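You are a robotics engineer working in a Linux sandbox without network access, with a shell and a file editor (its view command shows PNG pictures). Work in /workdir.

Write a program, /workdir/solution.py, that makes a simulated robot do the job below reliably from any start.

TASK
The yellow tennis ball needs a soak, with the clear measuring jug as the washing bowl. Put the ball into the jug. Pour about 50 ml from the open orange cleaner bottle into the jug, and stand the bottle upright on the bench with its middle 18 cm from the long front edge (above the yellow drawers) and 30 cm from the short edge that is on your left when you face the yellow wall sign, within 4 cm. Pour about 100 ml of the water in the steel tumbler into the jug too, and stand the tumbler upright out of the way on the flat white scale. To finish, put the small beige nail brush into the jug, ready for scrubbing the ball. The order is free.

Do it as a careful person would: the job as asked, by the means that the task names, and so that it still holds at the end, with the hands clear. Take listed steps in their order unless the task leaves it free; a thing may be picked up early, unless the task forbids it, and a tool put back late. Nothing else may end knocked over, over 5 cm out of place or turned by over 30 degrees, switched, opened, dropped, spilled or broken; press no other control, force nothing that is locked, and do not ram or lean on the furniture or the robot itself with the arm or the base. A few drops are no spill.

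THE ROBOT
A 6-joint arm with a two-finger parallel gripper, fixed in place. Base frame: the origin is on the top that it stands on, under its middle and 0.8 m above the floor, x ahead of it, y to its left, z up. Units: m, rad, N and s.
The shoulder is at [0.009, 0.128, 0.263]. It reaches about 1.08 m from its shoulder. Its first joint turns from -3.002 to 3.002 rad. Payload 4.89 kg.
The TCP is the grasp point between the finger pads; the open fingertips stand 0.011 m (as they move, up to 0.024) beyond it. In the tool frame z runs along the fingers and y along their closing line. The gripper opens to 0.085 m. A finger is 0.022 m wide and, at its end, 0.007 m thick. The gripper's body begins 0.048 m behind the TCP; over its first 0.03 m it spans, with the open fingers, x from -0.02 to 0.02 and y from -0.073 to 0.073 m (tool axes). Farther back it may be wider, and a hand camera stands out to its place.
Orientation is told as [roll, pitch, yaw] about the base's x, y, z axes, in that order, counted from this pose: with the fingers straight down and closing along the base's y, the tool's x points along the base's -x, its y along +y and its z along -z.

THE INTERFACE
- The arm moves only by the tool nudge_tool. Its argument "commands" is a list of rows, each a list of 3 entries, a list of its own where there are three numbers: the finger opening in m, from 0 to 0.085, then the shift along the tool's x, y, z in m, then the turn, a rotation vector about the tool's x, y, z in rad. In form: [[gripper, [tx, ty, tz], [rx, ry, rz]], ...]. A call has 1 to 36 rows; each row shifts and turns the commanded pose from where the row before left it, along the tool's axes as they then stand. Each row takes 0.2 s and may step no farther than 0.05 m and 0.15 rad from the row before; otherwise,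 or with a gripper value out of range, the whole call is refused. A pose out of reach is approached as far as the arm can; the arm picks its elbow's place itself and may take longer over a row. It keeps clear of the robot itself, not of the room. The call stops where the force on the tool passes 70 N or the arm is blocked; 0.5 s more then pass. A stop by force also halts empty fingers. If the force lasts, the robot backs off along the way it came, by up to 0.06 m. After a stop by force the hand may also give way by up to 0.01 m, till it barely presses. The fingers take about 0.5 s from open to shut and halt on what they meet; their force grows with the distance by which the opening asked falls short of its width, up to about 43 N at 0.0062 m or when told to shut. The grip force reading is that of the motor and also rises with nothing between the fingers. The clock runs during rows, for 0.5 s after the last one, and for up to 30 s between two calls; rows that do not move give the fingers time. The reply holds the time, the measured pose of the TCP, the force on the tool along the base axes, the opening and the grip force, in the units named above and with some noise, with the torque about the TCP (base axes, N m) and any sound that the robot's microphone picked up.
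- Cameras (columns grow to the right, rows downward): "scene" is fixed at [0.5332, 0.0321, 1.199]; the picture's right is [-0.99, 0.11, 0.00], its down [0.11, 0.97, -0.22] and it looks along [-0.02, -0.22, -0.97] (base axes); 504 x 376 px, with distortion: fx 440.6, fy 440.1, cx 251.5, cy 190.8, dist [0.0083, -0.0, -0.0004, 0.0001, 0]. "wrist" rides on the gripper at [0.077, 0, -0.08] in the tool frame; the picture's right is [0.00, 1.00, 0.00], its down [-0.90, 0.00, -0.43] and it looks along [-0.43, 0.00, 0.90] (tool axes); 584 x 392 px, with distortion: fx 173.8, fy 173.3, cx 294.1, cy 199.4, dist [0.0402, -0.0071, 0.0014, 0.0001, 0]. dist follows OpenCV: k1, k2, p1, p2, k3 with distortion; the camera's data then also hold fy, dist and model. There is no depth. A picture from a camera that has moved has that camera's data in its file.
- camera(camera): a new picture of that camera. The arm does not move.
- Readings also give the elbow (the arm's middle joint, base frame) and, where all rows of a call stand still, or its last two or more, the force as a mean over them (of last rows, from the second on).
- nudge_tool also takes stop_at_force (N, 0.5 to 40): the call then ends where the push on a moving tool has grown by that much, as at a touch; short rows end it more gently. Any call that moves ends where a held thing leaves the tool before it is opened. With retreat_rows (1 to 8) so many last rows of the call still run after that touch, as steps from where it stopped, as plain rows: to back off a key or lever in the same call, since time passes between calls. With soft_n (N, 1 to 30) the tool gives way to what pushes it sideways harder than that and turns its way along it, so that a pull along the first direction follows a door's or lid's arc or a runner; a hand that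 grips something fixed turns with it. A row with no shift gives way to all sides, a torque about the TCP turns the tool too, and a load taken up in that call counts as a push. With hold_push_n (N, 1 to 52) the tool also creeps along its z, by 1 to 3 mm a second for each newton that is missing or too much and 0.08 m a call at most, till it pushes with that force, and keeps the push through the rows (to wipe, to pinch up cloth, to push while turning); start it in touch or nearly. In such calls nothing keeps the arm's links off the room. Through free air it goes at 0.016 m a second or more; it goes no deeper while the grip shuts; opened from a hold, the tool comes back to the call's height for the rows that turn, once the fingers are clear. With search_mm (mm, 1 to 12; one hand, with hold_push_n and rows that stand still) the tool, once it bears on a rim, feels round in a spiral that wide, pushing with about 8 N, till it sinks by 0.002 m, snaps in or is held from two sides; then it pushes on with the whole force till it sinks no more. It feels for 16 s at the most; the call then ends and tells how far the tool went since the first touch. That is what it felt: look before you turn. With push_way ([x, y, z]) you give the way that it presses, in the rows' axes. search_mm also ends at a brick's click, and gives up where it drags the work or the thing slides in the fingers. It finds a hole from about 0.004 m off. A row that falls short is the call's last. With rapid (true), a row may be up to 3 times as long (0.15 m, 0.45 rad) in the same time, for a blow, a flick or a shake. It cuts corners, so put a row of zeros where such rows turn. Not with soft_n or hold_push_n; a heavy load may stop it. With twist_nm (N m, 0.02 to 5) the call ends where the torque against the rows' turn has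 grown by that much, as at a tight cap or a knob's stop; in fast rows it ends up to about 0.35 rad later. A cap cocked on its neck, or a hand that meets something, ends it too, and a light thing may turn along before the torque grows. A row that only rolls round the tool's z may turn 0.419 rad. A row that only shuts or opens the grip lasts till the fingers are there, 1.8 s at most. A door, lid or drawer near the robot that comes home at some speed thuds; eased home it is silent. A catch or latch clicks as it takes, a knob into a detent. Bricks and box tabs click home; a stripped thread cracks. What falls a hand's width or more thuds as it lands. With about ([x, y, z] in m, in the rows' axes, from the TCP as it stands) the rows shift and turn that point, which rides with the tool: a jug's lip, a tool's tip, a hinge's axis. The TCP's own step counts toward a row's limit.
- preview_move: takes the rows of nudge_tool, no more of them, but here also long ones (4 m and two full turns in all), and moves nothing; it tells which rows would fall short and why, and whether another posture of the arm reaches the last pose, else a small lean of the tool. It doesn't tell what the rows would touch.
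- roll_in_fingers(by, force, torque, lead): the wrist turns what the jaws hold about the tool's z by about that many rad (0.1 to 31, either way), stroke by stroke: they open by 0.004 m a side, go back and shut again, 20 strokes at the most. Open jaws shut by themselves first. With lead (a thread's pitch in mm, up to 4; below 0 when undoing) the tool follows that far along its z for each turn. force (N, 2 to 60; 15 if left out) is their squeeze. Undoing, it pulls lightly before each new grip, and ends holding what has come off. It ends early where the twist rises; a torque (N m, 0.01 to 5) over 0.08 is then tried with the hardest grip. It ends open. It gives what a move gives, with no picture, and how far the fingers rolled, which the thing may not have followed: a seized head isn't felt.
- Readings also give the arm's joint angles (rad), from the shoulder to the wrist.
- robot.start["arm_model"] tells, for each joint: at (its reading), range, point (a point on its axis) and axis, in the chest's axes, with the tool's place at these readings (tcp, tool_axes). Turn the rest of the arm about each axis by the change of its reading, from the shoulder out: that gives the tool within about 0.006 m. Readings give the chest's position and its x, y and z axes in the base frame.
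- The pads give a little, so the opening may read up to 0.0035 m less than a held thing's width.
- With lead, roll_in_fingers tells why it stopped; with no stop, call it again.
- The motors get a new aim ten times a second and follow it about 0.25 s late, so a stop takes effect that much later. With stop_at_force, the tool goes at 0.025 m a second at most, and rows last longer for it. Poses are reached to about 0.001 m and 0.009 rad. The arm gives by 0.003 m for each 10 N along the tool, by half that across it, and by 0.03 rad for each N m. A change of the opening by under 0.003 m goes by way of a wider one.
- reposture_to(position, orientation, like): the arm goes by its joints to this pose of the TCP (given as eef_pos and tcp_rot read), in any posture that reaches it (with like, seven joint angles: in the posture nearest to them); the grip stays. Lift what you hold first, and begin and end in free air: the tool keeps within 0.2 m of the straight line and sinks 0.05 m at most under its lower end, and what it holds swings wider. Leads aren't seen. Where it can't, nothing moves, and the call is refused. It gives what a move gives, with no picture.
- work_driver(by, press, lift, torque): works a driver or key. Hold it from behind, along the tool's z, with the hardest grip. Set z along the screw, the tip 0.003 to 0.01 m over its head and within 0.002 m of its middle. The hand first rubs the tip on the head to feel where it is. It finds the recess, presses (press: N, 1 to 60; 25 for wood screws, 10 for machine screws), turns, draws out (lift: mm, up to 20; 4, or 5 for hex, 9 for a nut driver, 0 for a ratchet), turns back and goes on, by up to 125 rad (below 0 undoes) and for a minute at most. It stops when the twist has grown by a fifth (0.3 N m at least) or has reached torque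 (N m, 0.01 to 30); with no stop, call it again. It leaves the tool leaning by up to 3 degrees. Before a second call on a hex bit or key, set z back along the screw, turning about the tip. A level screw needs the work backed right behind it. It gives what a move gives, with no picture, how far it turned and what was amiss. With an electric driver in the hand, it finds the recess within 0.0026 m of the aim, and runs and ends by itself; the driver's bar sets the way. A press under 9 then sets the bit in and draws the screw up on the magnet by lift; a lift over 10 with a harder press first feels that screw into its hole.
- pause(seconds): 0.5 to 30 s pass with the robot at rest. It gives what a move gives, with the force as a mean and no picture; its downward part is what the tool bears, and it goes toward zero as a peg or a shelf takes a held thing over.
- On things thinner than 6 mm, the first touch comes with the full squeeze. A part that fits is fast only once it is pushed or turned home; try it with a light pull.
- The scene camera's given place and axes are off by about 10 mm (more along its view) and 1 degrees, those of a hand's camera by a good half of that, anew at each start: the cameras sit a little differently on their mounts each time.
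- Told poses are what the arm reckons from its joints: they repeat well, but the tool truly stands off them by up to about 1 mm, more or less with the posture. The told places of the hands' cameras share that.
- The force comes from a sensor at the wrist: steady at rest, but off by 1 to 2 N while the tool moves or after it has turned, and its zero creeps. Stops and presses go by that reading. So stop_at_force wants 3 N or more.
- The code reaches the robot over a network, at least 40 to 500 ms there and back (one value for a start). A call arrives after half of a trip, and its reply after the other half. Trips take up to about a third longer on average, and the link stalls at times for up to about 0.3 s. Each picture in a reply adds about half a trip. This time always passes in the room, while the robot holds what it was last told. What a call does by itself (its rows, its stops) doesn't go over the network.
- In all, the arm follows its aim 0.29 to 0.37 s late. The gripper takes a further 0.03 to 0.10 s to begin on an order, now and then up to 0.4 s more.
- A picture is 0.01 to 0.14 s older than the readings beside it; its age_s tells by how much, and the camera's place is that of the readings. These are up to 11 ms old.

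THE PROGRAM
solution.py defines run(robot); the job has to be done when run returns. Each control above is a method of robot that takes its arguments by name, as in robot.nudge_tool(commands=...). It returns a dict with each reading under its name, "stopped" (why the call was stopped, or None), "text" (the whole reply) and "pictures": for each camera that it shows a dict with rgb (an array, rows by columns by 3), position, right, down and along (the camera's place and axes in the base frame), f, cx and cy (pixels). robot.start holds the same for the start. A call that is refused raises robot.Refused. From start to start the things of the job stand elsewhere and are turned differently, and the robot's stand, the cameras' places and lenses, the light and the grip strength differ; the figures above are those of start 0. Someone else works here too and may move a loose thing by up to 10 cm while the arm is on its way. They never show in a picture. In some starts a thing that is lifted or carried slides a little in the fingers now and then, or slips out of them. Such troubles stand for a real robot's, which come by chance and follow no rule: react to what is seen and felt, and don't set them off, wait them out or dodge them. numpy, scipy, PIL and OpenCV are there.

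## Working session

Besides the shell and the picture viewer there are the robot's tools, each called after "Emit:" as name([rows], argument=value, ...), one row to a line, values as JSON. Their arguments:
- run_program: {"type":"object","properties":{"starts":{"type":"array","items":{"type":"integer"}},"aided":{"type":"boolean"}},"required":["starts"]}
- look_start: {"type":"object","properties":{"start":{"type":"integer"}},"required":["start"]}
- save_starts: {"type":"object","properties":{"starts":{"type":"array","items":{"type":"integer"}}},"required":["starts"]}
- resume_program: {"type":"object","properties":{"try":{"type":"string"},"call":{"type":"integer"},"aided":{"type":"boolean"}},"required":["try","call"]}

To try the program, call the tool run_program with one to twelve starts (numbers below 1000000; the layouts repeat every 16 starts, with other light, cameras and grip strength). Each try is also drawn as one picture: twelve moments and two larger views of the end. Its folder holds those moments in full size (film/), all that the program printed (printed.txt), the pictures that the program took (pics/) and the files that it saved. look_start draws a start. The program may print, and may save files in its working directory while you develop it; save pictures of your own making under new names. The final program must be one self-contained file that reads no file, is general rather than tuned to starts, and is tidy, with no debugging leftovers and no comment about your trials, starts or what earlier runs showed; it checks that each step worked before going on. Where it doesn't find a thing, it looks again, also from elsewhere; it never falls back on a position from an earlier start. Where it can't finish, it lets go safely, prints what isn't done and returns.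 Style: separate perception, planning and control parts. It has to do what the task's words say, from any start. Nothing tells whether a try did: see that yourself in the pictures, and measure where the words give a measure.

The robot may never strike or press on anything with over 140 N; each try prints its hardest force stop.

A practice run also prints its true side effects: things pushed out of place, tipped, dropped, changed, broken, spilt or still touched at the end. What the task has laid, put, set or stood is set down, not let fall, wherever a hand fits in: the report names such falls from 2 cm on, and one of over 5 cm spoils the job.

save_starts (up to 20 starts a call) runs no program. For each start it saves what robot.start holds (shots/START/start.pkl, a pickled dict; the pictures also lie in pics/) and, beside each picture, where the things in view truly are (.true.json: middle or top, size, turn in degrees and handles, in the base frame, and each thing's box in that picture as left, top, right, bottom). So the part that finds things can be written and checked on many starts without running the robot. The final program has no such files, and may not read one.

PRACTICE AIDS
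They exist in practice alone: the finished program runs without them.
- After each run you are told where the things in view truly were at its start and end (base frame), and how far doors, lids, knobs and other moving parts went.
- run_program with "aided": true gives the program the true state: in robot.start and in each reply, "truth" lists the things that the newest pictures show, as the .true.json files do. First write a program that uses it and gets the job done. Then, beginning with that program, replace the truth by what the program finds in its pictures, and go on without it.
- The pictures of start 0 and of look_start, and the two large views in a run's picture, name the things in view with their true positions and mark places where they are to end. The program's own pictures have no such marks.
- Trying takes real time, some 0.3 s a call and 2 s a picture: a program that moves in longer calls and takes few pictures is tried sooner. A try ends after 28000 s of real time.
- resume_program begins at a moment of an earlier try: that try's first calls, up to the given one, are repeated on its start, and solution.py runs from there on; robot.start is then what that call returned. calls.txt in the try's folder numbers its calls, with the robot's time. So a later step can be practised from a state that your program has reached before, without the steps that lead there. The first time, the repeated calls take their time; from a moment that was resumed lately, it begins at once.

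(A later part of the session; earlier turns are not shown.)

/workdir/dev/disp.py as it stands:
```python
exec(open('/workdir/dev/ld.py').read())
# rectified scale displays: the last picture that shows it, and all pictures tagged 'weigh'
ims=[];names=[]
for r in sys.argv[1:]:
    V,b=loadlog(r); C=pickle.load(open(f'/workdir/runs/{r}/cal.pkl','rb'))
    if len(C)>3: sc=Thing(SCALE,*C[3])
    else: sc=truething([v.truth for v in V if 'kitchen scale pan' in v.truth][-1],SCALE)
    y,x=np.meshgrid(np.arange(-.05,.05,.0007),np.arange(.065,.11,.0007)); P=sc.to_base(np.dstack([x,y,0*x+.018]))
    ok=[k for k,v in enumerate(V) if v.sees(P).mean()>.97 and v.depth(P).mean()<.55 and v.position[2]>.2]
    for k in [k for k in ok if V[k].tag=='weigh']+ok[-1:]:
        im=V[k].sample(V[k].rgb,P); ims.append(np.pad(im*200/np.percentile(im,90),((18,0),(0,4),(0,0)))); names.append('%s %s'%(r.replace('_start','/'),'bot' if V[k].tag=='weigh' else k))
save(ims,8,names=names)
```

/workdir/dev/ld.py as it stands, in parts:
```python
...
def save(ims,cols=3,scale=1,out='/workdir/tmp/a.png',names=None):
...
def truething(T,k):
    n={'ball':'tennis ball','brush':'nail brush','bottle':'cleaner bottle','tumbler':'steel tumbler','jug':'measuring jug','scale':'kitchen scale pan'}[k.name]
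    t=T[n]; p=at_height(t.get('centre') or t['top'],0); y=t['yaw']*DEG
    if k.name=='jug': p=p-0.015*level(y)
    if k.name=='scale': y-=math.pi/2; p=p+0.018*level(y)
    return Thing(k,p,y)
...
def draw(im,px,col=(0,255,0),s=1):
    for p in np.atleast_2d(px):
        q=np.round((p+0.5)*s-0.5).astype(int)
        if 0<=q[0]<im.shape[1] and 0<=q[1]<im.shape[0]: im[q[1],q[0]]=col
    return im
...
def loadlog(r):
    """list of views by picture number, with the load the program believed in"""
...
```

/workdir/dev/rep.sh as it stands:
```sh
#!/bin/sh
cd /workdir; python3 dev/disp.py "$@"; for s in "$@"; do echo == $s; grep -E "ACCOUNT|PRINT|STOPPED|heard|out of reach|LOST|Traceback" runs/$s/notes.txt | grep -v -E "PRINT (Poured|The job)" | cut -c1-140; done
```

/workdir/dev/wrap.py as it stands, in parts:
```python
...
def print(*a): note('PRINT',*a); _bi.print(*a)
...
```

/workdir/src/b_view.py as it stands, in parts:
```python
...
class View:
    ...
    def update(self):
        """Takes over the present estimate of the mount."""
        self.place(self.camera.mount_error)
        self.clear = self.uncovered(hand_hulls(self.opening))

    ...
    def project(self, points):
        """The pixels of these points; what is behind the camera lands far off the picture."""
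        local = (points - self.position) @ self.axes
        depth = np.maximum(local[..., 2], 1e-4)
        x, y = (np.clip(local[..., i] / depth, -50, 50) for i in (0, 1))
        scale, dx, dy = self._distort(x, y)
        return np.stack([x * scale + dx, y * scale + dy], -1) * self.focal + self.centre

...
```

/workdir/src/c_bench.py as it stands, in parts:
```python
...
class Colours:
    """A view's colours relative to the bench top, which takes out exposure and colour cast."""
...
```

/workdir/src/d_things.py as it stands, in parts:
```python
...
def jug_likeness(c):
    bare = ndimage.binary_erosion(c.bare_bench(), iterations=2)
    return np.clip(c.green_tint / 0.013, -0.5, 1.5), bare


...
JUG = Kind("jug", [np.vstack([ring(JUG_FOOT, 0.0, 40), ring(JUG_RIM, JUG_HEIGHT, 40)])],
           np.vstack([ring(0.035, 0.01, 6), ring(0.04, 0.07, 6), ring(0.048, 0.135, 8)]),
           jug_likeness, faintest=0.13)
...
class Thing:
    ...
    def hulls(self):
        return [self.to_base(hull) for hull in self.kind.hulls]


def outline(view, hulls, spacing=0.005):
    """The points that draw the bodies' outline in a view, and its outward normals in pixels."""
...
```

```bash
cd /workdir; dev/rep.sh 028_start{20,15,9,17,18,21,24,26}; echo; grep -c ok tmp/mc.txt; grep -v '^ok' tmp/mc.txt | cut -c1-130
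```

```text
== 028_start20
 99.0 c52 #24 ACCOUNT cleaner [386.6 387.6 388.4] full 388 left 388
140.9 c74 #34 ACCOUNT cleaner [361.6 363.4 364.4] tilt 94.25 left 363 surplus 8.72 poured 25.1
183.4 c96 #44 ACCOUNT cleaner [343.3 342.  343.3] tilt 95.05 left 343 surplus 9.14 poured 44.8
225.6 c118 #54 ACCOUNT cleaner [331.4 332.4 330.3] tilt 95.17 left 332 surplus 1.3 poured 55.7
384.3 c195 #81 ACCOUNT water [157.9 160.5] full 159 left 159
414.4 c211 #88 ACCOUNT water [69.6 78.6 69.7] tilt 67.98 left 69.7 surplus 2.07 poured 89.5
443.0 c227 #95 ACCOUNT water [62.  61.7 62. ] tilt 68.99 left 62 surplus -0.0662 poured 97.2
== 028_start15
101.4 c52 #24 ACCOUNT cleaner [376.3 380.4 373.9] full 376 left 376
144.6 c74 #34 ACCOUNT cleaner [340.  345.3 352.9] tilt 94.88 left 343 surplus 4.71 poured 33.6
188.4 c96 #44 ACCOUNT cleaner [318.  324.7 328.3] tilt 95.53 left 326 surplus 3.84 poured 50.7
343.7 c171 #71 ACCOUNT water [156.4 156.6] full 157 left 157
374.1 c187 #78 ACCOUNT water [63.  63.1 64.2] tilt 69.59 left 63.1 surplus 4.21 poured 93.5
447.1 c223 #91 PRINT Trying again, since the jug does not show where it was.
522.0 c260 #105 STOPPED stopped in row 9: the held thing left the tool; the commanded pose is  [240.8 -21.2 120.6] [-0.2 -1.4 -0.3]
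523.6 c261 #105 PRINT Trying again, since the brush slipped out of the fingers.
571.1 c288 #117 PRINT Not done: put the brush in, since there is no room to take the brush.
== 028_start9
107.2 c52 #24 ACCOUNT cleaner [388.3 389.  387.7] full 388 left 388
153.1 c74 #34 ACCOUNT cleaner [365.2 365.4 356.3] tilt 94.32 left 361 surplus 8.81 poured 27.5
199.0 c96 #44 ACCOUNT cleaner [336.  331.9 343.2] tilt 95.11 left 339 surplus 6.21 poured 49.7
366.5 c172 #71 ACCOUNT water [156.  155.8] full 156 left 156
397.4 c188 #78 ACCOUNT water [62.9 64.6 65.8] tilt 68.65 left 64.3 surplus 0.351 poured 91.6
481.4 c226 #91 heard: thud
509.8 c242 #97 PRINT Trying again, since the brush does not show where it was.
559.1 c269 #109 STOPPED stopped in row 8: the held thing left the tool; the commanded pose is  [676.1 -54.2 226.8] [ 0.3 -0.1 -1.1]
559.1 c269 #109 heard: thud
560.8 c270 #109 PRINT Trying again, since the brush slipped out of the fingers.
609.0 c299 #121 STOPPED stopped in row 11: the held thing left the tool; the commanded pose is [630.6 -34.1 146.5] [ 0.3 -0.1  0.2]
610.6 c300 #121 PRINT Trying again, since the brush slipped out of the fingers.
666.2 c332 #134 PRINT Trying again, since the jug does not show where it was.
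== 028_start17
 97.0 c51 #24 ACCOUNT cleaner [390.9 390.8 391.1] full 391 left 391
139.6 c73 #34 ACCOUNT cleaner [369.3 371.3 367.3] tilt 93.88 left 368 surplus 5.32 poured 22.6
182.4 c95 #44 ACCOUNT cleaner [348.5 344.  342.8] tilt 94.87 left 344 surplus 5.59 poured 47.2
331.2 c170 #71 ACCOUNT water [153.2 157. ] full 155 left 155
364.3 c189 #79 ACCOUNT water [59.8 59.9] tilt 68.74 left 59.9 surplus -3.52 poured 95.2
425.1 c220 #90 STOPPED stopped in row 12: the held thing left the tool; the commanded pose is [410.3 504.4  56.8] [-1.2  0.8  0.9]
428.9 c222 #90 PRINT Trying again, since stopped in row 12: the held thing left the tool; the commanded pose is now the measured one.
== 028_start18
110.4 c52 #24 ACCOUNT cleaner [383.3 385.9 388.1] full 386 left 386
158.3 c74 #34 ACCOUNT cleaner [351.6 350.9 357.1] tilt 94.60 left 351 surplus 6.21 poured 34.6
206.3 c96 #44 ACCOUNT cleaner [339.8 330.3 338.1] tilt 95.12 left 338 surplus 6.11 poured 47.7
304.8 c141 #61 ACCOUNT water [158.7 157.3] full 158 left 158
337.1 c157 #68 ACCOUNT water [76.4 78.3 79.3] tilt 66.97 left 77.4 surplus 4.14 poured 80.6
368.4 c173 #75 ACCOUNT water [56.4 57.4 58.8] tilt 69.64 left 58.1 surplus -0.512 poured 99.9
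441.8 c204 #85 PRINT Trying again, since the jug does not show where it was.
621.1 c281 #113 PRINT Not done: stand the bottle, since there is no room to take the bottle.
621.1 c281 #113 PRINT Not done: stand the tumbler, since there is no room to stand the tumbler.
== 028_start21
 97.3 c52 #24 ACCOUNT cleaner [393.4 389.7 393. ] full 393 left 393
140.2 c74 #34 ACCOUNT cleaner [355.5 358.3 352.1] tilt 94.17 left 356 surplus -0.109 poured 37.3
183.4 c96 #44 ACCOUNT cleaner [343.9 338.9 345. ] tilt 94.52 left 344 surplus -2.7 poured 48.5
335.4 c172 #71 ACCOUNT water [150.5 155.9] full 153 left 153
366.2 c188 #78 ACCOUNT water [92.5 60.4 61.4] tilt 69.10 left 61.4 surplus -0.032 poured 91.7
== 028_start24
 95.6 c51 #24 ACCOUNT cleaner [385.  389.7 390. ] full 390 left 390
138.9 c73 #34 ACCOUNT cleaner [361.1 355.2 350.3] tilt 94.19 left 355 surplus -0.0702 poured 34.4
182.7 c95 #44 ACCOUNT cleaner [344.  339.4 337.8] tilt 94.47 left 342 surplus -6.68 poured 48
270.1 c140 #61 ACCOUNT water [158.8 158.1] full 158 left 158
299.5 c156 #68 ACCOUNT water [57.  57.8 57.6] tilt 69.49 left 57.7 surplus -1.69 poured 101
365.7 c187 #78 PRINT Trying again, since the jug does not show where it was.
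520.4 c263 #106 PRINT Not done: stand the bottle, since there is no room to take the bottle.
520.4 c263 #106 PRINT Not done: stand the tumbler, since there is no room to stand the tumbler.
== 028_start26
 98.0 c52 #24 ACCOUNT cleaner [390.2 388.6 389.6] full 390 left 390
140.3 c74 #34 ACCOUNT cleaner [366.6 370.4 366. ] tilt 94.01 left 366 surplus 6.63 poured 23.2
182.9 c96 #44 ACCOUNT cleaner [342.7 350.4 344.6] tilt 95.17 left 344 surplus 12.9 poured 45.9
337.2 c172 #71 ACCOUNT water [153.7 156.8] full 155 left 155
366.0 c188 #78 ACCOUNT water [61.5 63.6 63. ] tilt 68.93 left 62.7 surplus 0.266 poured 92.5

0
0 t0 moved brush to [ 0.46 -0.02] | set bottle -31 | set tumbler -28
1 t1 moved jug to [0.63 0.59] | set bottle -31 | set tumbler -28
2 t2 moved brush to [ 0.41 -0.06] | set bottle -31 | set tumbler -28
3 t3 moved brush to [ 0.43 -0.1 ] | set bottle -31 | set tumbler -28
4 t4 moved ball to [0.64 0.07] | set bottle -31 | set tumbler -28
5 t5 moved ball to [0.86 0.06] | set bottle -31 | set tumbler -28
6 t6 moved jug to [ 0.72 -0.02] | set bottle -31 | set tumbler -28
7 t7 moved brush to [0.45 0.01] | set bottle -31 | set tumbler -28
8 t8 moved ball to [0.59 0.07] | grasp bottle 0 | set bottle -31 | set tumbler -28
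9 t9 moved jug to [ 0.74 -0.1 ] | set bottle -31 | set tumbler -28
10 10 moved brush to [ 0.37 -0.08] | set bottle -31 | set tumbler -28
11 11 moved bottle to [ 0.63 -0.07] | grasp bottle 6 | set bottle -31 | set tumbler -28
12 13 moved jug to [0.78 0.06] | set bottle -31 | set tumbler -28
13 14 moved brush to [0.52 0.05] | set bottle -31 | set tumbler -28
14 15 moved bottle to [ 0.58 -0.04] | set bottle -31 | set tumbler -28
15 t0 moved brush to [ 0.44 -0.02] | set bottle -31 | set tumbler -28
16 t1 moved jug to [0.63 0.55] | set bottle -31 | set tumbler -28
17 t2 moved ball to [0.53 0.06] | set bottle -31 | set tumbler -28
18 t3 moved brush to [ 0.45 -0.03] | set bottle -31 | set tumbler -28
19 t4 moved jug to [0.74 0.04] | set bottle -31 | set tumbler -28
20 t5 moved brush to [0.33 0.08] | set bottle -31 | set tumbler -28
21 t6 moved tumbler to [ 0.47 -0.02] | set bottle -31 | set tumbler -28
22 t7 moved brush to [0.48 0.01] | set bottle -31 | set tumbler -28
23 t8 moved bottle to [ 0.59 -0.03] | set bottle -31 | set tumbler -28
24 t9 moved jug to [ 0.73 -0.1 ] | set bottle -31 | set tumbler -28
25 10 moved jug to [ 0.72 -0.01] | set bottle -31 | set tumbler -28
26 11 moved brush to [0.65 0.09] | set bottle -31 | set tumbler -28
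27 13 moved bottle to [ 0.64 -0.04] | set bottle -31 | set tumbler -28
28 14 moved ball to [ 0.66 -0.26] | set bottle -31 | set tumbler -28
29 15 moved brush to [ 0.29 -0.02] | set bottle -31 | set tumbler -28
30 t0 moved bottle to [ 0.65 -0.08] | set bottle -31 | set tumbler -28
31 t1 moved jug to [0.58 0.46] | set bottle -31 | set tumbler -28
32 t2 moved brush to [ 0.36 -0.06] | set bottle -31 | set tumbler -28
33 t3 moved brush to [ 0.42 -0.06] | set bottle -31 | set tumbler -28
34 t4 moved bottle to [ 0.64 -0.12] | set bottle -31 | set tumbler -28
35 t5 moved bottle to [ 0.63 -0.07] | set bottle -31 | set tumbler -28
36 t6 moved jug to [ 0.83 -0.05] | set bottle -31 | set tumbler -28
37 t7 moved bottle to [ 0.6  -0.04] | set bottle -31 | set tumbler -28
38 t8 moved bottle to [ 0.59 -0.07] | set bottle -31 | set tumbler -28
39 t9 moved brush to [0.55 0.03] | set bottle -31 | set tumbler -28
40 10 moved jug to [ 0.8  -0.03] | set bottle -31 | set tumbler -28
41 11 moved ball to [0.86 0.09] | set bottle -31 | set tumbler -28
42 13 moved bottle to [ 0.64 -0.06] | set bottle -31 | set tumbler -28
43 14 moved jug to [ 0.76 -0.04] | set bottle -31 | set tumbler -28
44 15 moved ball to [0.47 0.07] | set bottle -31 | set tumbler -28
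45 t0 moved brush to [ 0.43 -0.06] | set bottle -31 | set tumbler -28
46 t1 moved jug to [0.56 0.55] | set bottle -31 | set tumbler -28
47 t2 moved bottle to [ 0.61 -0.12] | set bottle -31 | set tumbler -28
48 t3 moved bottle to [ 0.66 -0.13] | FAIL there is no room to take the bottle (bottle)
49 t4 moved bottle to [ 0.62 -0.03] | set bottle -31 | set tumbler -28
50 t5 moved brush to [ 0.21 -0.01] | set bottle -31 | set tumbler -28
51 t6 moved jug to [0.76 0.01] | set bottle -31 | set tumbler -28
52 t7 moved brush to [ 0.41 -0.08] | set bottle -31 | set tumbler -28
53 t8 moved brush to [0.25 0.  ] | grasp bottle 0 | set bottle -31 | set tumbler -28
54 t9 moved tumbler to [0.34 0.09] | set bottle -31 | set tumbler -28
55 10 moved brush to [ 0.46 -0.01] | set bottle -31 | set tumbler -28
56 11 moved tumbler to [0.41 0.07] | set bottle -31 | set tumbler -28
57 13 moved bottle to [ 0.59 -0.04] | set bottle -31 | set tumbler -28
58 14 moved jug to [0.71 0.04] | set bottle -31 | set tumbler -28
59 15 moved brush to [0.3  0.04] | set bottle -31 | set tumbler -28
60 t0 moved bottle to [ 0.64 -0.06] | set bottle -31 | set tumbler -28
61 t1 moved jug to [0.58 0.42] | set bottle -31 | set tumbler -28
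62 t2 moved jug to [ 0.78 -0.11] | set bottle -31 | set tumbler -28
63 t3 moved jug to [0.79 0.03] | set bottle -31 | set tumbler -28 | grasp brush -2
64 t4 moved jug to [ 0.83 -0.02] | set bottle -31 | set tumbler -28
65 t5 moved bottle to [ 0.52 -0.03] | set bottle -31 | set tumbler -28
66 t6 moved brush to [0.5  0.09] | set bottle -31 | set tumbler -28
67 t7 moved brush to [ 0.43 -0.07] | set bottle -31 | set tumbler -28
68 t8 moved jug to [ 0.72 -0.14] | grasp bottle 0 | set bottle -31 | set tumbler -28
69 t9 moved bottle to [ 0.66 -0.12] | set bottle -31 | set tumbler -28
70 10 moved ball to [0.52 0.07] | set bottle -31 | set tumbler -28
71 11 moved brush to [0.64 0.  ] | set bottle -31 | set tumbler -28
72 13 moved brush to [0.37 0.05] | set bottle -31 | set tumbler -28
73 14 moved brush to [0.52 0.05] | set bottle -31 | set tumbler -28
74 15 moved bottle to [ 0.63 -0.15] | grasp bottle 5 | set bottle -31 | set tumbler -28
75 t0 moved ball to [0.69 0.06] | set bottle -31 | set tumbler -28
76 t1 moved jug to [0.59 0.41] | set bottle -31 | set tumbler -28
77 t2 moved bottle to [ 0.6  -0.08] | set bottle -31 | set tumbler -28
78 t3 moved ball to [ 0.44 -0.01] | set bottle -31 | set tumbler -28 | grasp brush -1
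79 t4 moved bottle to [ 0.64 -0.06] | FAIL there is no room to take the bottle (bottle)
80 t5 moved brush to [0.32 0.06] | set bottle -31 | set tumbler -28
81 t6 moved bottle to [ 0.64 -0.05] | set bottle -31 | set tumbler -28
82 t7 moved ball to [0.68 0.08] | set bottle -31 | set tumbler -28
83 t8 moved ball to [0.53 0.06] | grasp bottle 0 | set bottle -31 | set tumbler -28
84 t9 moved ball to [0.48 0.06] | set bottle -31 | set tumbler -28
85 10 moved ball to [0.53 0.07] | set bottle -31 | set tumbler -28
86 11 moved brush to [0.58 0.02] | set bottle -31 | set tumbler -28
87 13 moved jug to [0.79 0.05] | set bottle -31 | set tumbler -28
88 14 moved jug to [ 0.73 -0.13] | set bottle -31 | set tumbler -28
89 15 moved brush to [ 0.32 -0.02] | set bottle -31 | set tumbler -28
90 t0 moved ball to [0.7  0.09] | set bottle -31 | set tumbler -28
91 t1 moved ball to [0.46 0.48] | set bottle -31 | set tumbler -28
92 t2 moved jug to [ 0.69 -0.02] | set bottle -31 | set tumbler -28
93 t3 moved brush to [ 0.4  -0.11] | set bottle -31 | set tumbler -28
94 t4 moved bottle to [ 0.58 -0.01] | set bottle -31 | set tumbler -28
95 t5 moved jug to [ 0.71 -0.06] | set bottle -31 | set tumbler -28
96 t6 moved brush to [0.37 0.06] | set bottle -31 | set tumbler -28
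97 t7 moved bottle to [ 0.64 -0.05] | set bottle -31 | set tumbler -28
98 t8 moved tumbler to [ 0.41 -0.02] | grasp bottle 0 | set bottle -31 | set tumbler -28
99 t9 moved brush to [ 0.44 -0.06] | set bottle -31 | set tumbler -28
100 10 moved brush to [ 0.42 -0.03] | set bottle -31 | set tumbler -28
101 11 moved tumbler to [0.42 0.  ] | set bottle -31 | set tumbler -28
102 13 moved jug to [ 0.82 -0.07] | set bottle -31 | set tumbler -28
103 14 moved jug to [0.74 0.  ] | set bottle -31 | set tumbler -28
104 15 moved ball to [ 0.51 -0.01] | set bottle -31 | set tumbler -28
105 t0 moved tumbler to [0.45 0.08] | set bottle -31 | set tumbler -28
106 t1 moved jug to [0.61 0.54] | set bottle -31 | set tumbler -28
107 t2 moved bottle to [ 0.58 -0.05] | set bottle -31 | set tumbler -28
108 t3 moved bottle to [ 0.61 -0.01] | set bottle -31 | set tumbler -28 | grasp brush -2
109 t4 moved jug to [ 0.82 -0.13] | set bottle -31 | set tumbler -28
110 t5 moved jug to [ 0.79 -0.12] | set bottle -31 | set tumbler -28
111 t6 moved jug to [ 0.72 -0.07] | set bottle -31 | set tumbler -28
112 t7 moved bottle to [ 0.65 -0.14] | FAIL there is no room to take the bottle (bottle)
113 t8 moved tumbler to [ 0.47 -0.01] | grasp bottle 0 | set bottle -31 | set tumbler -28
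114 t9 moved bottle to [ 0.65 -0.08] | set bottle -31 | set tumbler -28
115 10 moved ball to [0.54 0.02] | set bottle -31 | set tumbler -28
116 11 moved bottle to [ 0.54 -0.02] | set bottle -31 | set tumbler -28
117 13 moved bottle to [ 0.55 -0.02] | set bottle -31 | set tumbler -28
118 14 moved jug to [0.69 0.04] | set bottle -31 | set tumbler -28
119 15 moved jug to [ 0.79 -0.09] | set bottle -31 | set tumbler -28
120 t0 moved tumbler to [0.37 0.06] | set bottle -31 | set tumbler -28
121 t1 moved tumbler to [0.28 0.21] | set bottle -31 | set tumbler -28
122 t2 moved brush to [ 0.38 -0.07] | set bottle -31 | set tumbler -28
123 t3 moved bottle to [ 0.61 -0.03] | set bottle -31 | set tumbler -28 | grasp brush -2
124 t4 moved brush to [0.19 0.07] | set bottle -31 | set tumbler -28 | FAIL there is no room to take the brush (brush)
125 t5 moved jug to [ 0.71 -0.02] | set bottle -31 | set tumbler -28
126 t6 moved tumbler to [ 0.48 -0.01] | set bottle -31 | set tumbler -28
127 t7 moved jug to [0.75 0.02] | set bottle -31 | set tumbler -28
128 t8 moved ball to [0.52 0.06] | grasp bottle 0 | set bottle -31 | set tumbler -28
129 t9 moved jug to [ 0.82 -0.05] | set bottle -31 | set tumbler -28
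130 10 moved ball to [0.52 0.07] | set bottle -31 | set tumbler -28
131 11 moved jug to [ 0.79 -0.04] | set bottle -31 | set tumbler -28
132 13 moved brush to [0.47 0.  ] | set bottle -31 | set tumbler -28
133 14 moved jug to [ 0.66 -0.01] | set bottle -31 | set tumbler -28
134 15 moved brush to [ 0.19 -0.07] | set bottle -31 | set tumbler -28 | FAIL there is no room to take the brush (brush)
135 t0 moved jug to [ 0.83 -0.05] | set bottle -31 | set tumbler -28
136 t1 moved brush to [0.27 0.39] | set bottle -31 | set tumbler -28
137 t2 moved jug to [ 0.77 -0.02] | set bottle -31 | set tumbler -28
138 t3 moved ball to [ 0.46 -0.03] | set bottle -31 | set tumbler -28 | grasp brush -1
139 t4 moved jug to [0.81 0.01] | set bottle -31 | set tumbler -28
140 t5 moved ball to [0.84 0.07] | set bottle -31 | set tumbler -28
141 t6 moved jug to [ 0.87 -0.05] | set bottle -31 | set tumbler -28
142 t7 moved bottle to [ 0.63 -0.1 ] | set bottle -31 | set tumbler -28
143 t8 moved brush to [0.34 0.04] | grasp bottle 0 | set bottle -31 | set tumbler -28
144 t9 moved tumbler to [0.26 0.09] | set bottle -31 | set tumbler -28
145 10 moved jug to [ 0.78 -0.06] | set bottle -31 | set tumbler -28
146 11 moved brush to [0.54 0.07] | set bottle -31 | set tumbler -28
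147 13 moved bottle to [ 0.52 -0.05] | set bottle -31 | set tumbler -28
148 14 moved bottle to [ 0.61 -0.04] | set bottle -31 | set tumbler -28
149 15 moved tumbler to [ 0.44 -0.01] | set bottle -31 | set tumbler -28
150 t0 moved jug to [ 0.84 -0.12] | set bottle -31 | set tumbler -28
151 t1 moved ball to [0.45 0.52] | set bottle -31 | set tumbler -28
152 t2 moved ball to [0.63 0.06] | set bottle -31 | set tumbler -28
153 t3 moved ball to [0.58 0.08] | set bottle -31 | set tumbler -28 | grasp brush -2
154 t4 moved tumbler to [0.49 0.  ] | set bottle -31 | set tumbler -28
155 t5 moved bottle to [ 0.51 -0.01] | set bottle -31 | set tumbler -28
156 t6 moved brush to [0.46 0.07] | set bottle -31 | set tumbler -28
157 t7 moved bottle to [ 0.64 -0.08] | FAIL there is no room to take the bottle (bottle)
158 t8 moved jug to [ 0.67 -0.12] | grasp bottle 0 | set bottle -31 | set tumbler -28
159 t9 moved brush to [0.45 0.02] | set bottle -31 | set tumbler -28
160 10 moved bottle to [ 0.58 -0.11] | set bottle -31 | set tumbler -28
161 11 moved brush to [0.55 0.06] | set bottle -31 | set tumbler -28
162 13 moved jug to [ 0.75 -0.08] | set bottle -31 | set tumbler -28
163 14 moved jug to [ 0.69 -0.08] | set bottle -31 | set tumbler -28
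164 15 moved jug to [ 0.67 -0.02] | grasp bottle 5 | set bottle -31 | set tumbler -28
165 t0 moved jug to [ 0.82 -0.11] | set bottle -31 | set tumbler -28
166 t1 moved brush to [0.32 0.4 ] | set bottle -31 | set tumbler -28
167 t2 moved brush to [ 0.34 -0.06] | set bottle -31 | set tumbler -28
168 t3 moved jug to [ 0.8  -0.04] | set bottle -31 | set tumbler -28 | grasp brush -2
169 t4 moved brush to [ 0.28 -0.02] | set bottle -31 | set tumbler -28
170 t5 moved brush to [0.32 0.08] | set bottle -31 | set tumbler -28
171 t6 moved brush to [0.37 0.06] | set bottle -31 | set tumbler -28
172 t7 moved tumbler to [ 0.27 -0.01] | set bottle -31 | set tumbler -28
173 t8 moved brush to [ 0.24 -0.01] | grasp bottle 0 | set bottle -31 | set tumbler -28
174 t9 moved tumbler to [0.37 0.07] | set bottle -31 | set tumbler -28
175 10 moved ball to [0.66 0.07] | set bottle -31 | set tumbler -28
176 11 moved bottle to [ 0.51 -0.03] | set bottle -31 | set tumbler -28
177 13 moved ball to [0.56 0.07] | set bottle -31 | set tumbler -28
178 14 moved jug to [ 0.76 -0.05] | set bottle -31 | set tumbler -28
179 15 moved brush to [0.33 0.02] | set bottle -31 | set tumbler -28
180 t0 moved bottle to [ 0.57 -0.05] | set bottle -31 | set tumbler -28
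181 t1 moved ball to [0.4  0.45] | set bottle -31 | set tumbler -28
182 t2 moved brush to [ 0.36 -0.11] | set bottle -31 | set tumbler -28
183 t3 moved brush to [ 0.43 -0.06] | set bottle -31 | set tumbler -28
184 t4 moved tumbler to [0.47 0.01] | set bottle -31 | set tumbler -28
185 t5 moved tumbler to [0.37 0.08] | set bottle -31 | set tumbler -28
186 t6 moved bottle to [ 0.65 -0.11] | grasp bottle -4 | set bottle -31 | set tumbler -28
187 t7 moved jug to [ 0.72 -0.04] | grasp bottle 5 | set bottle -31 | set tumbler -28
188 t8 moved jug to [ 0.8  -0.08] | grasp bottle 0 | set bottle -31 | set tumbler -28
189 t9 moved jug to [ 0.72 -0.05] | set bottle -31 | set tumbler -28
190 10 moved tumbler to [0.38 0.09] | set bottle -31 | set tumbler -28
191 11 moved bottle to [ 0.63 -0.04] | set bottle -31 | set tumbler -28
192 13 moved brush to [0.51 0.08] | set bottle -31 | set tumbler -28
193 14 moved ball to [ 0.61 -0.24] | set bottle -31 | set tumbler -28
194 15 moved brush to [0.22 0.07] | set bottle -31 | set tumbler -28
195 t0 moved tumbler to [ 0.41 -0.01] | set bottle -31 | set tumbler -28
196 t1 moved tumbler to [0.25 0.18] | set bottle -31 | set tumbler -28
197 t2 moved brush to [ 0.38 -0.11] | set bottle -31 | set tumbler -28
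198 t3 moved jug to [0.84 0.03] | set bottle -31 | set tumbler -28 | grasp brush -2
199 t4 moved jug to [ 0.84 -0.01] | set bottle -31 | set tumbler -28
200 t5 moved bottle to [ 0.64 -0.04] | grasp bottle 4 | set bottle -31 | set tumbler -28
201 t6 moved tumbler to [ 0.39 -0.09] | set bottle -31 | set tumbler -28
202 t7 moved bottle to [ 0.64 -0.02] | set bottle -31 | set tumbler -28
203 t8 moved tumbler to [ 0.48 -0.01] | grasp bottle 0 | set bottle -31 | set tumbler -28
204 t9 moved ball to [0.48 0.09] | set bottle -31 | set tumbler -28
205 10 moved jug to [ 0.77 -0.08] | set bottle -31 | set tumbler -28
206 11 moved jug to [ 0.81 -0.02] | set bottle -31 | set tumbler -28
207 13 moved bottle to [ 0.55 -0.03] | set bottle -31 | set tumbler -28
208 14 moved brush to [0.55 0.04] | set bottle -31 | set tumbler -28
209 15 moved ball to [0.61 0.08] | set bottle -31 | set tumbler -28
210 t0 moved tumbler to [0.3  0.04] | set bottle -31 | set tumbler -28
211 t1 moved bottle to [0.51 0.41] | set bottle -31 | set tumbler -28
212 t2 moved bottle to [ 0.6  -0.11] | grasp bottle 5 | set bottle -31 | set tumbler -28
213 t3 moved bottle to [ 0.65 -0.11] | set bottle -31 | set tumbler -28 | grasp brush -2
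214 t4 moved bottle to [ 0.64 -0.05] | set bottle -31 | set tumbler -28
215 t5 moved brush to [0.31 0.08] | set bottle -31 | set tumbler -28
216 t6 moved brush to [0.44 0.06] | set bottle -31 | set tumbler -28
217 t7 moved ball to [0.68 0.06] | set bottle -31 | set tumbler -28
218 t8 moved jug to [ 0.78 -0.1 ] | grasp bottle 0 | set bottle -31 | set tumbler -28
219 t9 moved bottle to [ 0.65 -0.11] | set bottle -31 | set tumbler -28
220 10 moved brush to [ 0.44 -0.04] | set bottle -31 | set tumbler -28
221 11 moved tumbler to [0.43 0.05] | set bottle -31 | set tumbler -28
222 13 moved jug to [ 0.78 -0.11] | set bottle -31 | set tumbler -28
223 14 moved tumbler to [ 0.37 -0.02] | set bottle -31 | set tumbler -28
224 15 moved brush to [ 0.22 -0.07] | set bottle -31 | set tumbler -28
225 t0 moved brush to [0.52 0.02] | set bottle -31 | set tumbler -28
226 t1 moved brush to [0.34 0.42] | set bottle -31 | set tumbler -28
227 t2 moved jug to [0.74 0.02] | set bottle -31 | set tumbler -28
228 t3 moved ball to [0.46 0.01] | set bottle -31 | set tumbler -28 | grasp brush -1
229 t4 moved jug to [ 0.86 -0.05] | set bottle -31 | set tumbler -28
230 t5 moved jug to [ 0.84 -0.04] | set bottle -31 | set tumbler -28
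231 t6 moved bottle to [ 0.64 -0.04] | grasp bottle 5 | set bottle -31 | set tumbler -28
232 t7 moved ball to [0.56 0.  ] | set bottle -31 | set tumbler -28
233 t8 moved bottle to [ 0.6  -0.04] | grasp bottle 2 | set bottle -31 | set tumbler -28
234 t9 moved jug to [0.74 0.01] | set bottle -31 | set tumbler -28
235 10 moved ball to [0.64 0.09] | set bottle -31 | set tumbler -28
236 11 moved jug to [ 0.82 -0.05] | set bottle -31 | set tumbler -28
237 13 moved brush to [ 0.41 -0.01] | set bottle -31 | set tumbler -28
238 14 moved ball to [ 0.68 -0.15] | set bottle -31 | set tumbler -28
239 15 moved brush to [ 0.26 -0.08] | set bottle -31 | set tumbler -28
```

View /workdir/tmp/a.png

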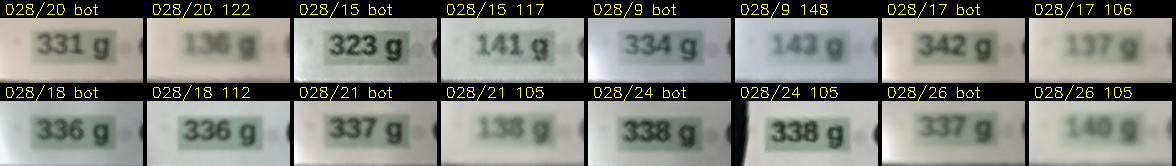

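```bash
cd /workdir && for s in 15 9 18 24; do echo == $s; grep -B7 -A1 "jug does not show" runs/028_start$s/notes.txt | cut -c1-110; done; echo; sed -n '/grasp ball/,/brush does not/p' runs/028_start9/notes.txt | grep -v "watch ball" | cut -c1-140; grep -A1 "brush does not" runs/028_start9/notes.txt; echo;  grep -B3 -A12 "STOPPED" runs/028_start17/notes.txt | cut -c1-130
```

```text
== 15
427.4 c215 #89 watch ball [ 0.1 -0. ] 0 0.687
432.6 c217 #89 width 0.0532 7.4
432.6 c217 #89 track lean 0.0 tilt 0.3 [ 0.  0. 35.] None 
443.1 c221 #90 watch jug [-2.   0.6] 0 0.343
443.1 c221 #90 watch jug [  8.5 -31.7] 0 0.147
447.1 c223 #91 watch jug [-9.6 -3.4] 0 0.159
447.1 c223 #91 watch jug [-0.3 -6.2] 0 0.139
447.1 c223 #91 PRINT Trying again, since the jug does not show where it was.
474.8 c236 #97 found jug [719.  -48.3] 85 0.413 5
== 9
646.0 c323 #132 watch brush [-4.3 -1.5] -1.29 0.31
649.2 c325 #133 watch brush [ 0.4 -0.4] -0.264 0.296
649.2 c325 #133 watch brush [-4.8 -1.5] -0.232 0.296
654.2 c327 #133 width 0.0371 28.4
654.2 c327 #133 track lean 0.0 tilt 23.8 [-20.    0.   36.8] None 
666.2 c332 #134 watch jug [2.4 5. ] 0 0.048
666.2 c332 #134 watch jug [-7.7  4.9] 0 0.0931
666.2 c332 #134 PRINT Trying again, since the jug does not show where it was.
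704.0 c345 #140 found jug [780.2 -53.6] 95 0.361 5
== 18
422.0 c196 #83 watch ball [-0.2  0. ] 0 0.642
425.5 c198 #84 watch ball [-0.7 -0.3] 0 0.612
425.5 c198 #84 watch ball [ 0.1 -0.1] 0 0.613
431.3 c200 #84 width 0.0532 7.2
431.3 c200 #84 track lean 0.0 tilt 0.5 [ 0.  0. 35.] None 
441.8 c204 #85 watch jug [-10.3  -7.3] 0 0.117
441.8 c204 #85 watch jug [-1.4 -3. ] 0 0.232
441.8 c204 #85 PRINT Trying again, since the jug does not show where it was.
475.4 c216 #91 found jug [719.1 -50.6] 95 0.368 5
== 24
347.6 c179 #76 watch ball [-0.7 -0.1] 0 0.628
350.6 c181 #77 watch ball [-0.2  0.1] 0 0.632
350.6 c181 #77 watch ball [-0.1 -0. ] 0 0.634
355.1 c183 #77 width 0.0531 7.3
355.1 c183 #77 track lean 0.0 tilt 0.4 [ 0.  0. 35.] None 
365.7 c187 #78 watch jug [-8.7 -4.7] 0 0.144
365.7 c187 #78 watch jug [-0.6 -1. ] 0 0.166
365.7 c187 #78 PRINT Trying again, since the jug does not show where it was.
392.6 c199 #84 found jug [720.9 -49.2] 90 0.35 5

440.9 c208 #85 grasp ball [230.   0.   0.] [ 0.  0. 35.]
460.6 c218 #89 width 0.0531 7.2
460.6 c218 #89 track lean 0.0 tilt 0.3 [ 0.  0. 35.] None 
472.1 c222 #90 watch jug [-5.  -6.2] 0 0.188
472.1 c222 #90 watch jug [ -0.8 -15.4] 0 0.135
476.2 c224 #91 watch jug [1.3 2.1] 0 0.329
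476.2 c224 #91 watch jug [ 4.2 -0.7] 0 0.104
481.4 c226 #91 heard: thud
490.8 c232 #93 watch jug [1.5 1.7] 0 0.324
490.8 c232 #93 watch jug [1.4 1.8] 0 0.321
490.8 c232 #93 area ball_likeness 28.5
490.8 c232 #93 grasp brush [216.8   0.    0. ] [ 0.  0. 32.]
494.6 c234 #94 watch brush [-0.1 -0.2] -0.0606 0.657
494.6 c234 #94 watch brush [-1.7  0.8] -0.71 0.657
497.6 c236 #95 watch brush [-0.2 -0.1] -0.0153 0.64
497.6 c236 #95 watch brush [ 0.5 -1.3] -0.151 0.643
500.4 c238 #96 watch brush [-0.4  0.2] -0.534 0.593
500.4 c238 #96 watch brush [ 0.5 -1. ] -0.663 0.589
503.7 c240 #97 watch brush [-2.8 -2.8] -3.21 0
503.7 c240 #97 watch brush [ 5.5 -2.8] 4.54 0.43
509.8 c242 #97 PRINT Trying again, since the brush does not show where it was.
509.8 c242 #97 PRINT Trying again, since the brush does not show where it was.
513.4 c245 #99 watch jug [0.1 0.1] 0 0.318

417.2 c217 #90 watch ball [0.5 0.1] 0 0.622
421.6 c219 #90 width 0.0511 24.9
421.6 c219 #90 track lean 0.0 tilt 0.3 [ 0.  0. 35.] None 
425.1 c220 #90 STOPPED stopped in row 12: the held thing left the tool; the commanded pose is [410.3 504.4  56.8] [-1.2  0.8  0.9]
428.9 c222 #90 PRINT Trying again, since stopped in row 12: the held thing left the tool; the commanded pose is now the measured o
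440.2 c226 #91 watch jug [-2.5  0.8] 0 0.234
440.2 c226 #91 watch jug [-1.5  3.5] 0 0.224
444.1 c228 #92 watch jug [-1.2 -0.4] 0 0.24
444.1 c228 #92 watch jug [-0.7 -0.5] 0 0.281
457.9 c236 #94 watch jug [0.4 0.9] 0 0.362
457.9 c236 #94 watch jug [-1.6  1. ] 0 0.37
457.9 c236 #94 area ball_likeness 28
457.9 c236 #94 grasp brush [260.7   0.    0. ] [ 0.  0. 32.]
461.3 c238 #95 watch brush [-0.2 -0.6] -1.14 0.636
461.3 c238 #95 watch brush [ 0.  -0.2] -0.139 0.634
463.9 c240 #96 watch brush [-0.2  0.5] -0.799 0.636
```

```bash
cd /workdir && cat > dev/show2.py <<'E'
exec(open('/workdir/dev/ld.py').read())
# show2.py run:k ...   picture and jug likeness with the true outline
ims=[];names=[];last=None
for a in sys.argv[1:]:
    r,k=a.split(':'); k=int(k)
    if r!=last: V,b=loadlog(r); last=r
    v=V[k]; T={}
    for w in V[:k+1]: T.update(w.truth)
    j=truething(T,JUG); c=Colours(v,b); l,kn=jug_likeness(c)
    im=v.rgb.copy(); p,_=outline(v,j.hulls()); draw(im,v.project(p),(255,0,0))
    g=np.dstack([(l+.5)*120]*3)*(kn&v.clear)[...,None]; g[~(kn&v.clear)]=(0,0,90); draw(g,v.project(p),(255,0,0))
    ims+=[im,g]; names+=[a,'']
save(ims,4,.8,names=names)
E
python3 dev/show2.py 028_start15:90 028_start15:91 028_start18:85 028_start24:78 028_start9:90 028_start9:91 028_start9:134 028_start9:97; python3 - <<'E'
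exec(open('/workdir/dev/ld.py').read())
V,b=loadlog('028_start9')
for k in (85,89,90,91,92,93,96,97,98,99,100,104,110,122,134):
    t=V[k].truth; print(k,[(n[-5:],t[n]['centre'],t[n]['yaw']) for n in ('measuring jug','nail brush','tennis ball') if n in t])
E
```

```text
85 [('g jug', [0.77, -0.035, 0.073], 90.0), ('brush', [0.506, -0.028, 0.017], -143.0), (' ball', [0.528, 0.101, 0.033], 157.0)]
89 [('g jug', [0.77, -0.035, 0.073], 90.0), ('brush', [0.506, -0.028, 0.017], -143.0), (' ball', [0.528, 0.101, 0.033], 157.0)]
90 [('g jug', [0.77, -0.035, 0.073], 90.0), ('brush', [0.506, -0.028, 0.017], -143.0), (' ball', [0.771, -0.049, 0.248], 157.0)]
91 [('g jug', [0.77, -0.035, 0.073], 90.0), ('brush', [0.506, -0.028, 0.017], -143.0), (' ball', [0.767, -0.053, 0.188], 157.0)]
92 [('g jug', [0.77, -0.035, 0.073], 90.0), ('brush', [0.506, -0.028, 0.017], -143.0), (' ball', [0.768, -0.053, 0.037], 157.0)]
93 [('g jug', [0.77, -0.035, 0.073], 90.0), ('brush', [0.506, -0.028, 0.017], -143.0), (' ball', [0.768, -0.053, 0.037], 157.0)]
96 [('g jug', [0.77, -0.035, 0.073], 90.0), ('brush', [0.506, -0.028, 0.017], -143.0), (' ball', [0.768, -0.053, 0.037], 157.0)]
97 [('g jug', [0.77, -0.035, 0.073], 90.0), ('brush', [0.552, -0.071, 0.017], -147.0), (' ball', [0.768, -0.053, 0.037], 157.0)]
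98 [('g jug', [0.77, -0.035, 0.073], 90.0), ('brush', [0.552, -0.071, 0.017], -147.0), (' ball', [0.768, -0.053, 0.037], 157.0)]
99 [('g jug', [0.77, -0.035, 0.073], 90.0), ('brush', [0.552, -0.071, 0.017], -147.0), (' ball', [0.768, -0.053, 0.037], 157.0)]
100 [('g jug', [0.77, -0.035, 0.073], 90.0), ('brush', [0.552, -0.071, 0.017], -147.0), (' ball', [0.768, -0.053, 0.037], 157.0)]
104 [('g jug', [0.77, -0.035, 0.073], 90.0), ('brush', [0.552, -0.071, 0.017], -147.0), (' ball', [0.768, -0.053, 0.037], 157.0)]
110 [('g jug', [0.77, -0.035, 0.073], 90.0), ('brush', [0.63, -0.034, 0.017], -142.0), (' ball', [0.768, -0.053, 0.037], 157.0)]
122 [('g jug', [0.77, -0.035, 0.073], 90.0), ('brush', [0.672, -0.056, 0.017], -133.0), (' ball', [0.768, -0.054, 0.037], 157.0)]
134 [('g jug', [0.779, -0.037, 0.073], 92.0), ('brush', [0.771, -0.05, 0.223], -130.0), (' ball', [0.774, -0.054, 0.037], 158.0)]
```

View /workdir/tmp/a.png

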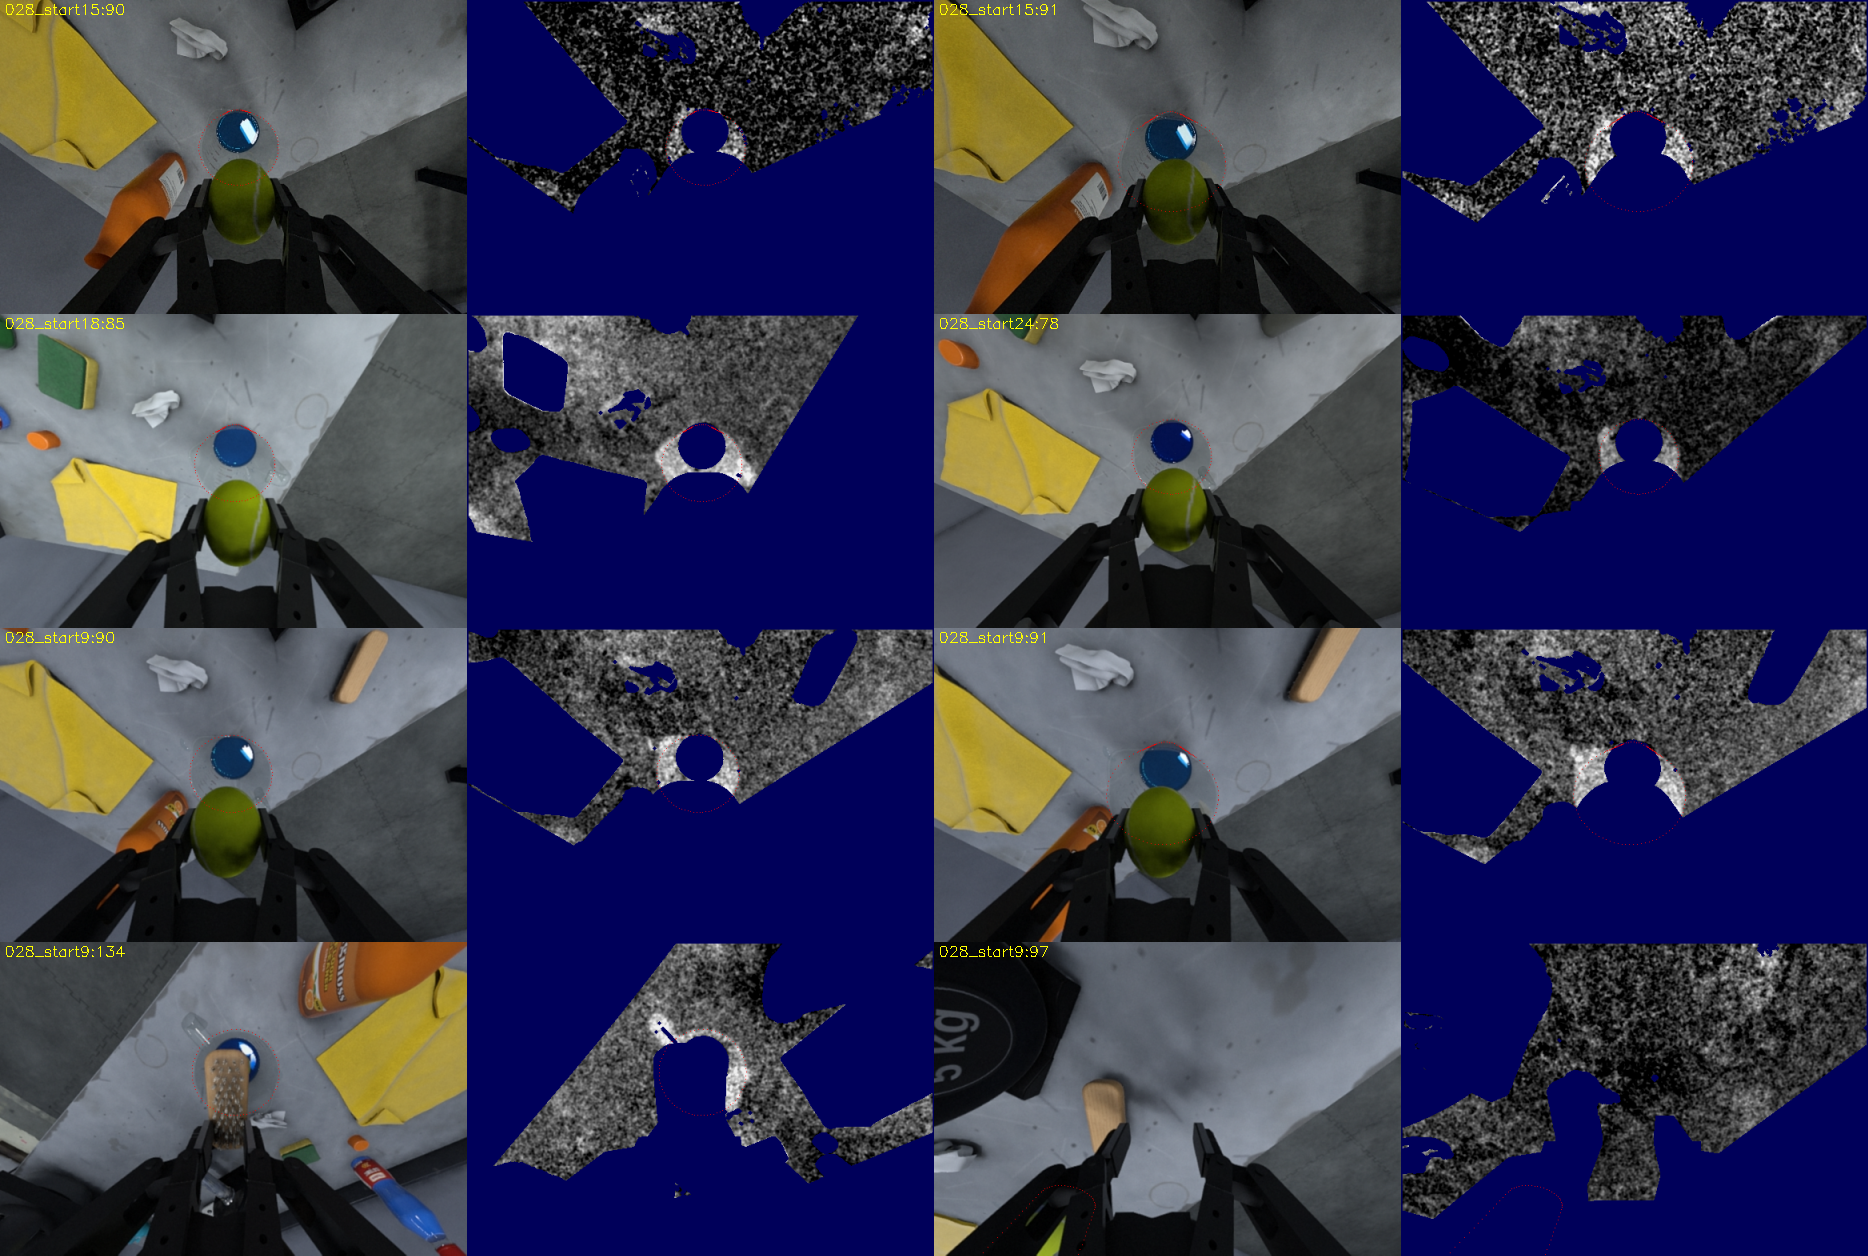

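```bash
cd /workdir && sed -n '/^class Colours/,/^def /p' src/c_bench.py; cat dev/t_watch.py | head -40
```

```text
class Colours:
    """A view's colours relative to the bench top, which takes out exposure and colour cast."""

    def __init__(self, view, bench):
        self.view = view
        self.over_bench = bench.holds(view.on_plane(view.all_pixels()), 0.008)
        brightness = view.rgb.mean(-1)
        grey = view.clear & self.over_bench & (np.ptp(view.rgb, axis=-1) < 0.3 * brightness)
        grey &= brightness > 0.5 * np.percentile(brightness[view.clear], 90)
        if grey.sum() > 1500:
            usual = np.percentile(brightness[grey], 65)
            view.camera.bench_colour = np.median(
                view.rgb[grey & (np.abs(brightness - usual) < 0.1 * usual)], axis=0)
        self.rgb = view.rgb / view.camera.bench_colour
        self.hue, self.saturation, self.value = cv2.split(
            cv2.cvtColor(self.rgb, cv2.COLOR_RGB2HSV))
        red, green, blue = cv2.split(np.log(cv2.GaussianBlur(self.rgb, (0, 0), 1) + 0.02))
        self.green_tint = green - (red + blue) / 2

    def bare_bench(self):
        return self.over_bench & (self.saturation < 0.12) & (np.abs(self.value - 0.97) < 0.35)


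def bench_marks(view, cells):
exec(open('/workdir/dev/ld.py').read())
import re
for r in sys.argv[1:]:
    V,b=loadlog(r); out=[]
    for l in open(f'/workdir/runs/{r}/notes.txt'):
        m=re.search(r'#(\d+) watch (\w+)',l)
        if not m or 'None' in l: continue
        k=int(m[1]); kind=KN[m[2]]; v=V[k]
        try: th=truething(v.truth,kind)
        except KeyError: continue
        if kind is TUMBLER and v.truth['steel tumbler']['centre'][2]>.06: th=replace(th,foot=at_height(th.foot,.018))
        f=Finder(kind,[Colours(v,b)]); s=f.refine(th); t0=time.time(); rv=f.search(th.foot+grid((-.12,-.12),(.12,.12),.01),1)
        if s.match and (rv.match or 0)>1.25*s.match: out.append('#%d %s %.2f/%.2f d%.0f'%(k,kind.name,s.match,rv.match,1000*distance(rv.foot,s.foot)))
    print(r,out,'%.2f'%(time.time()-t0))
```

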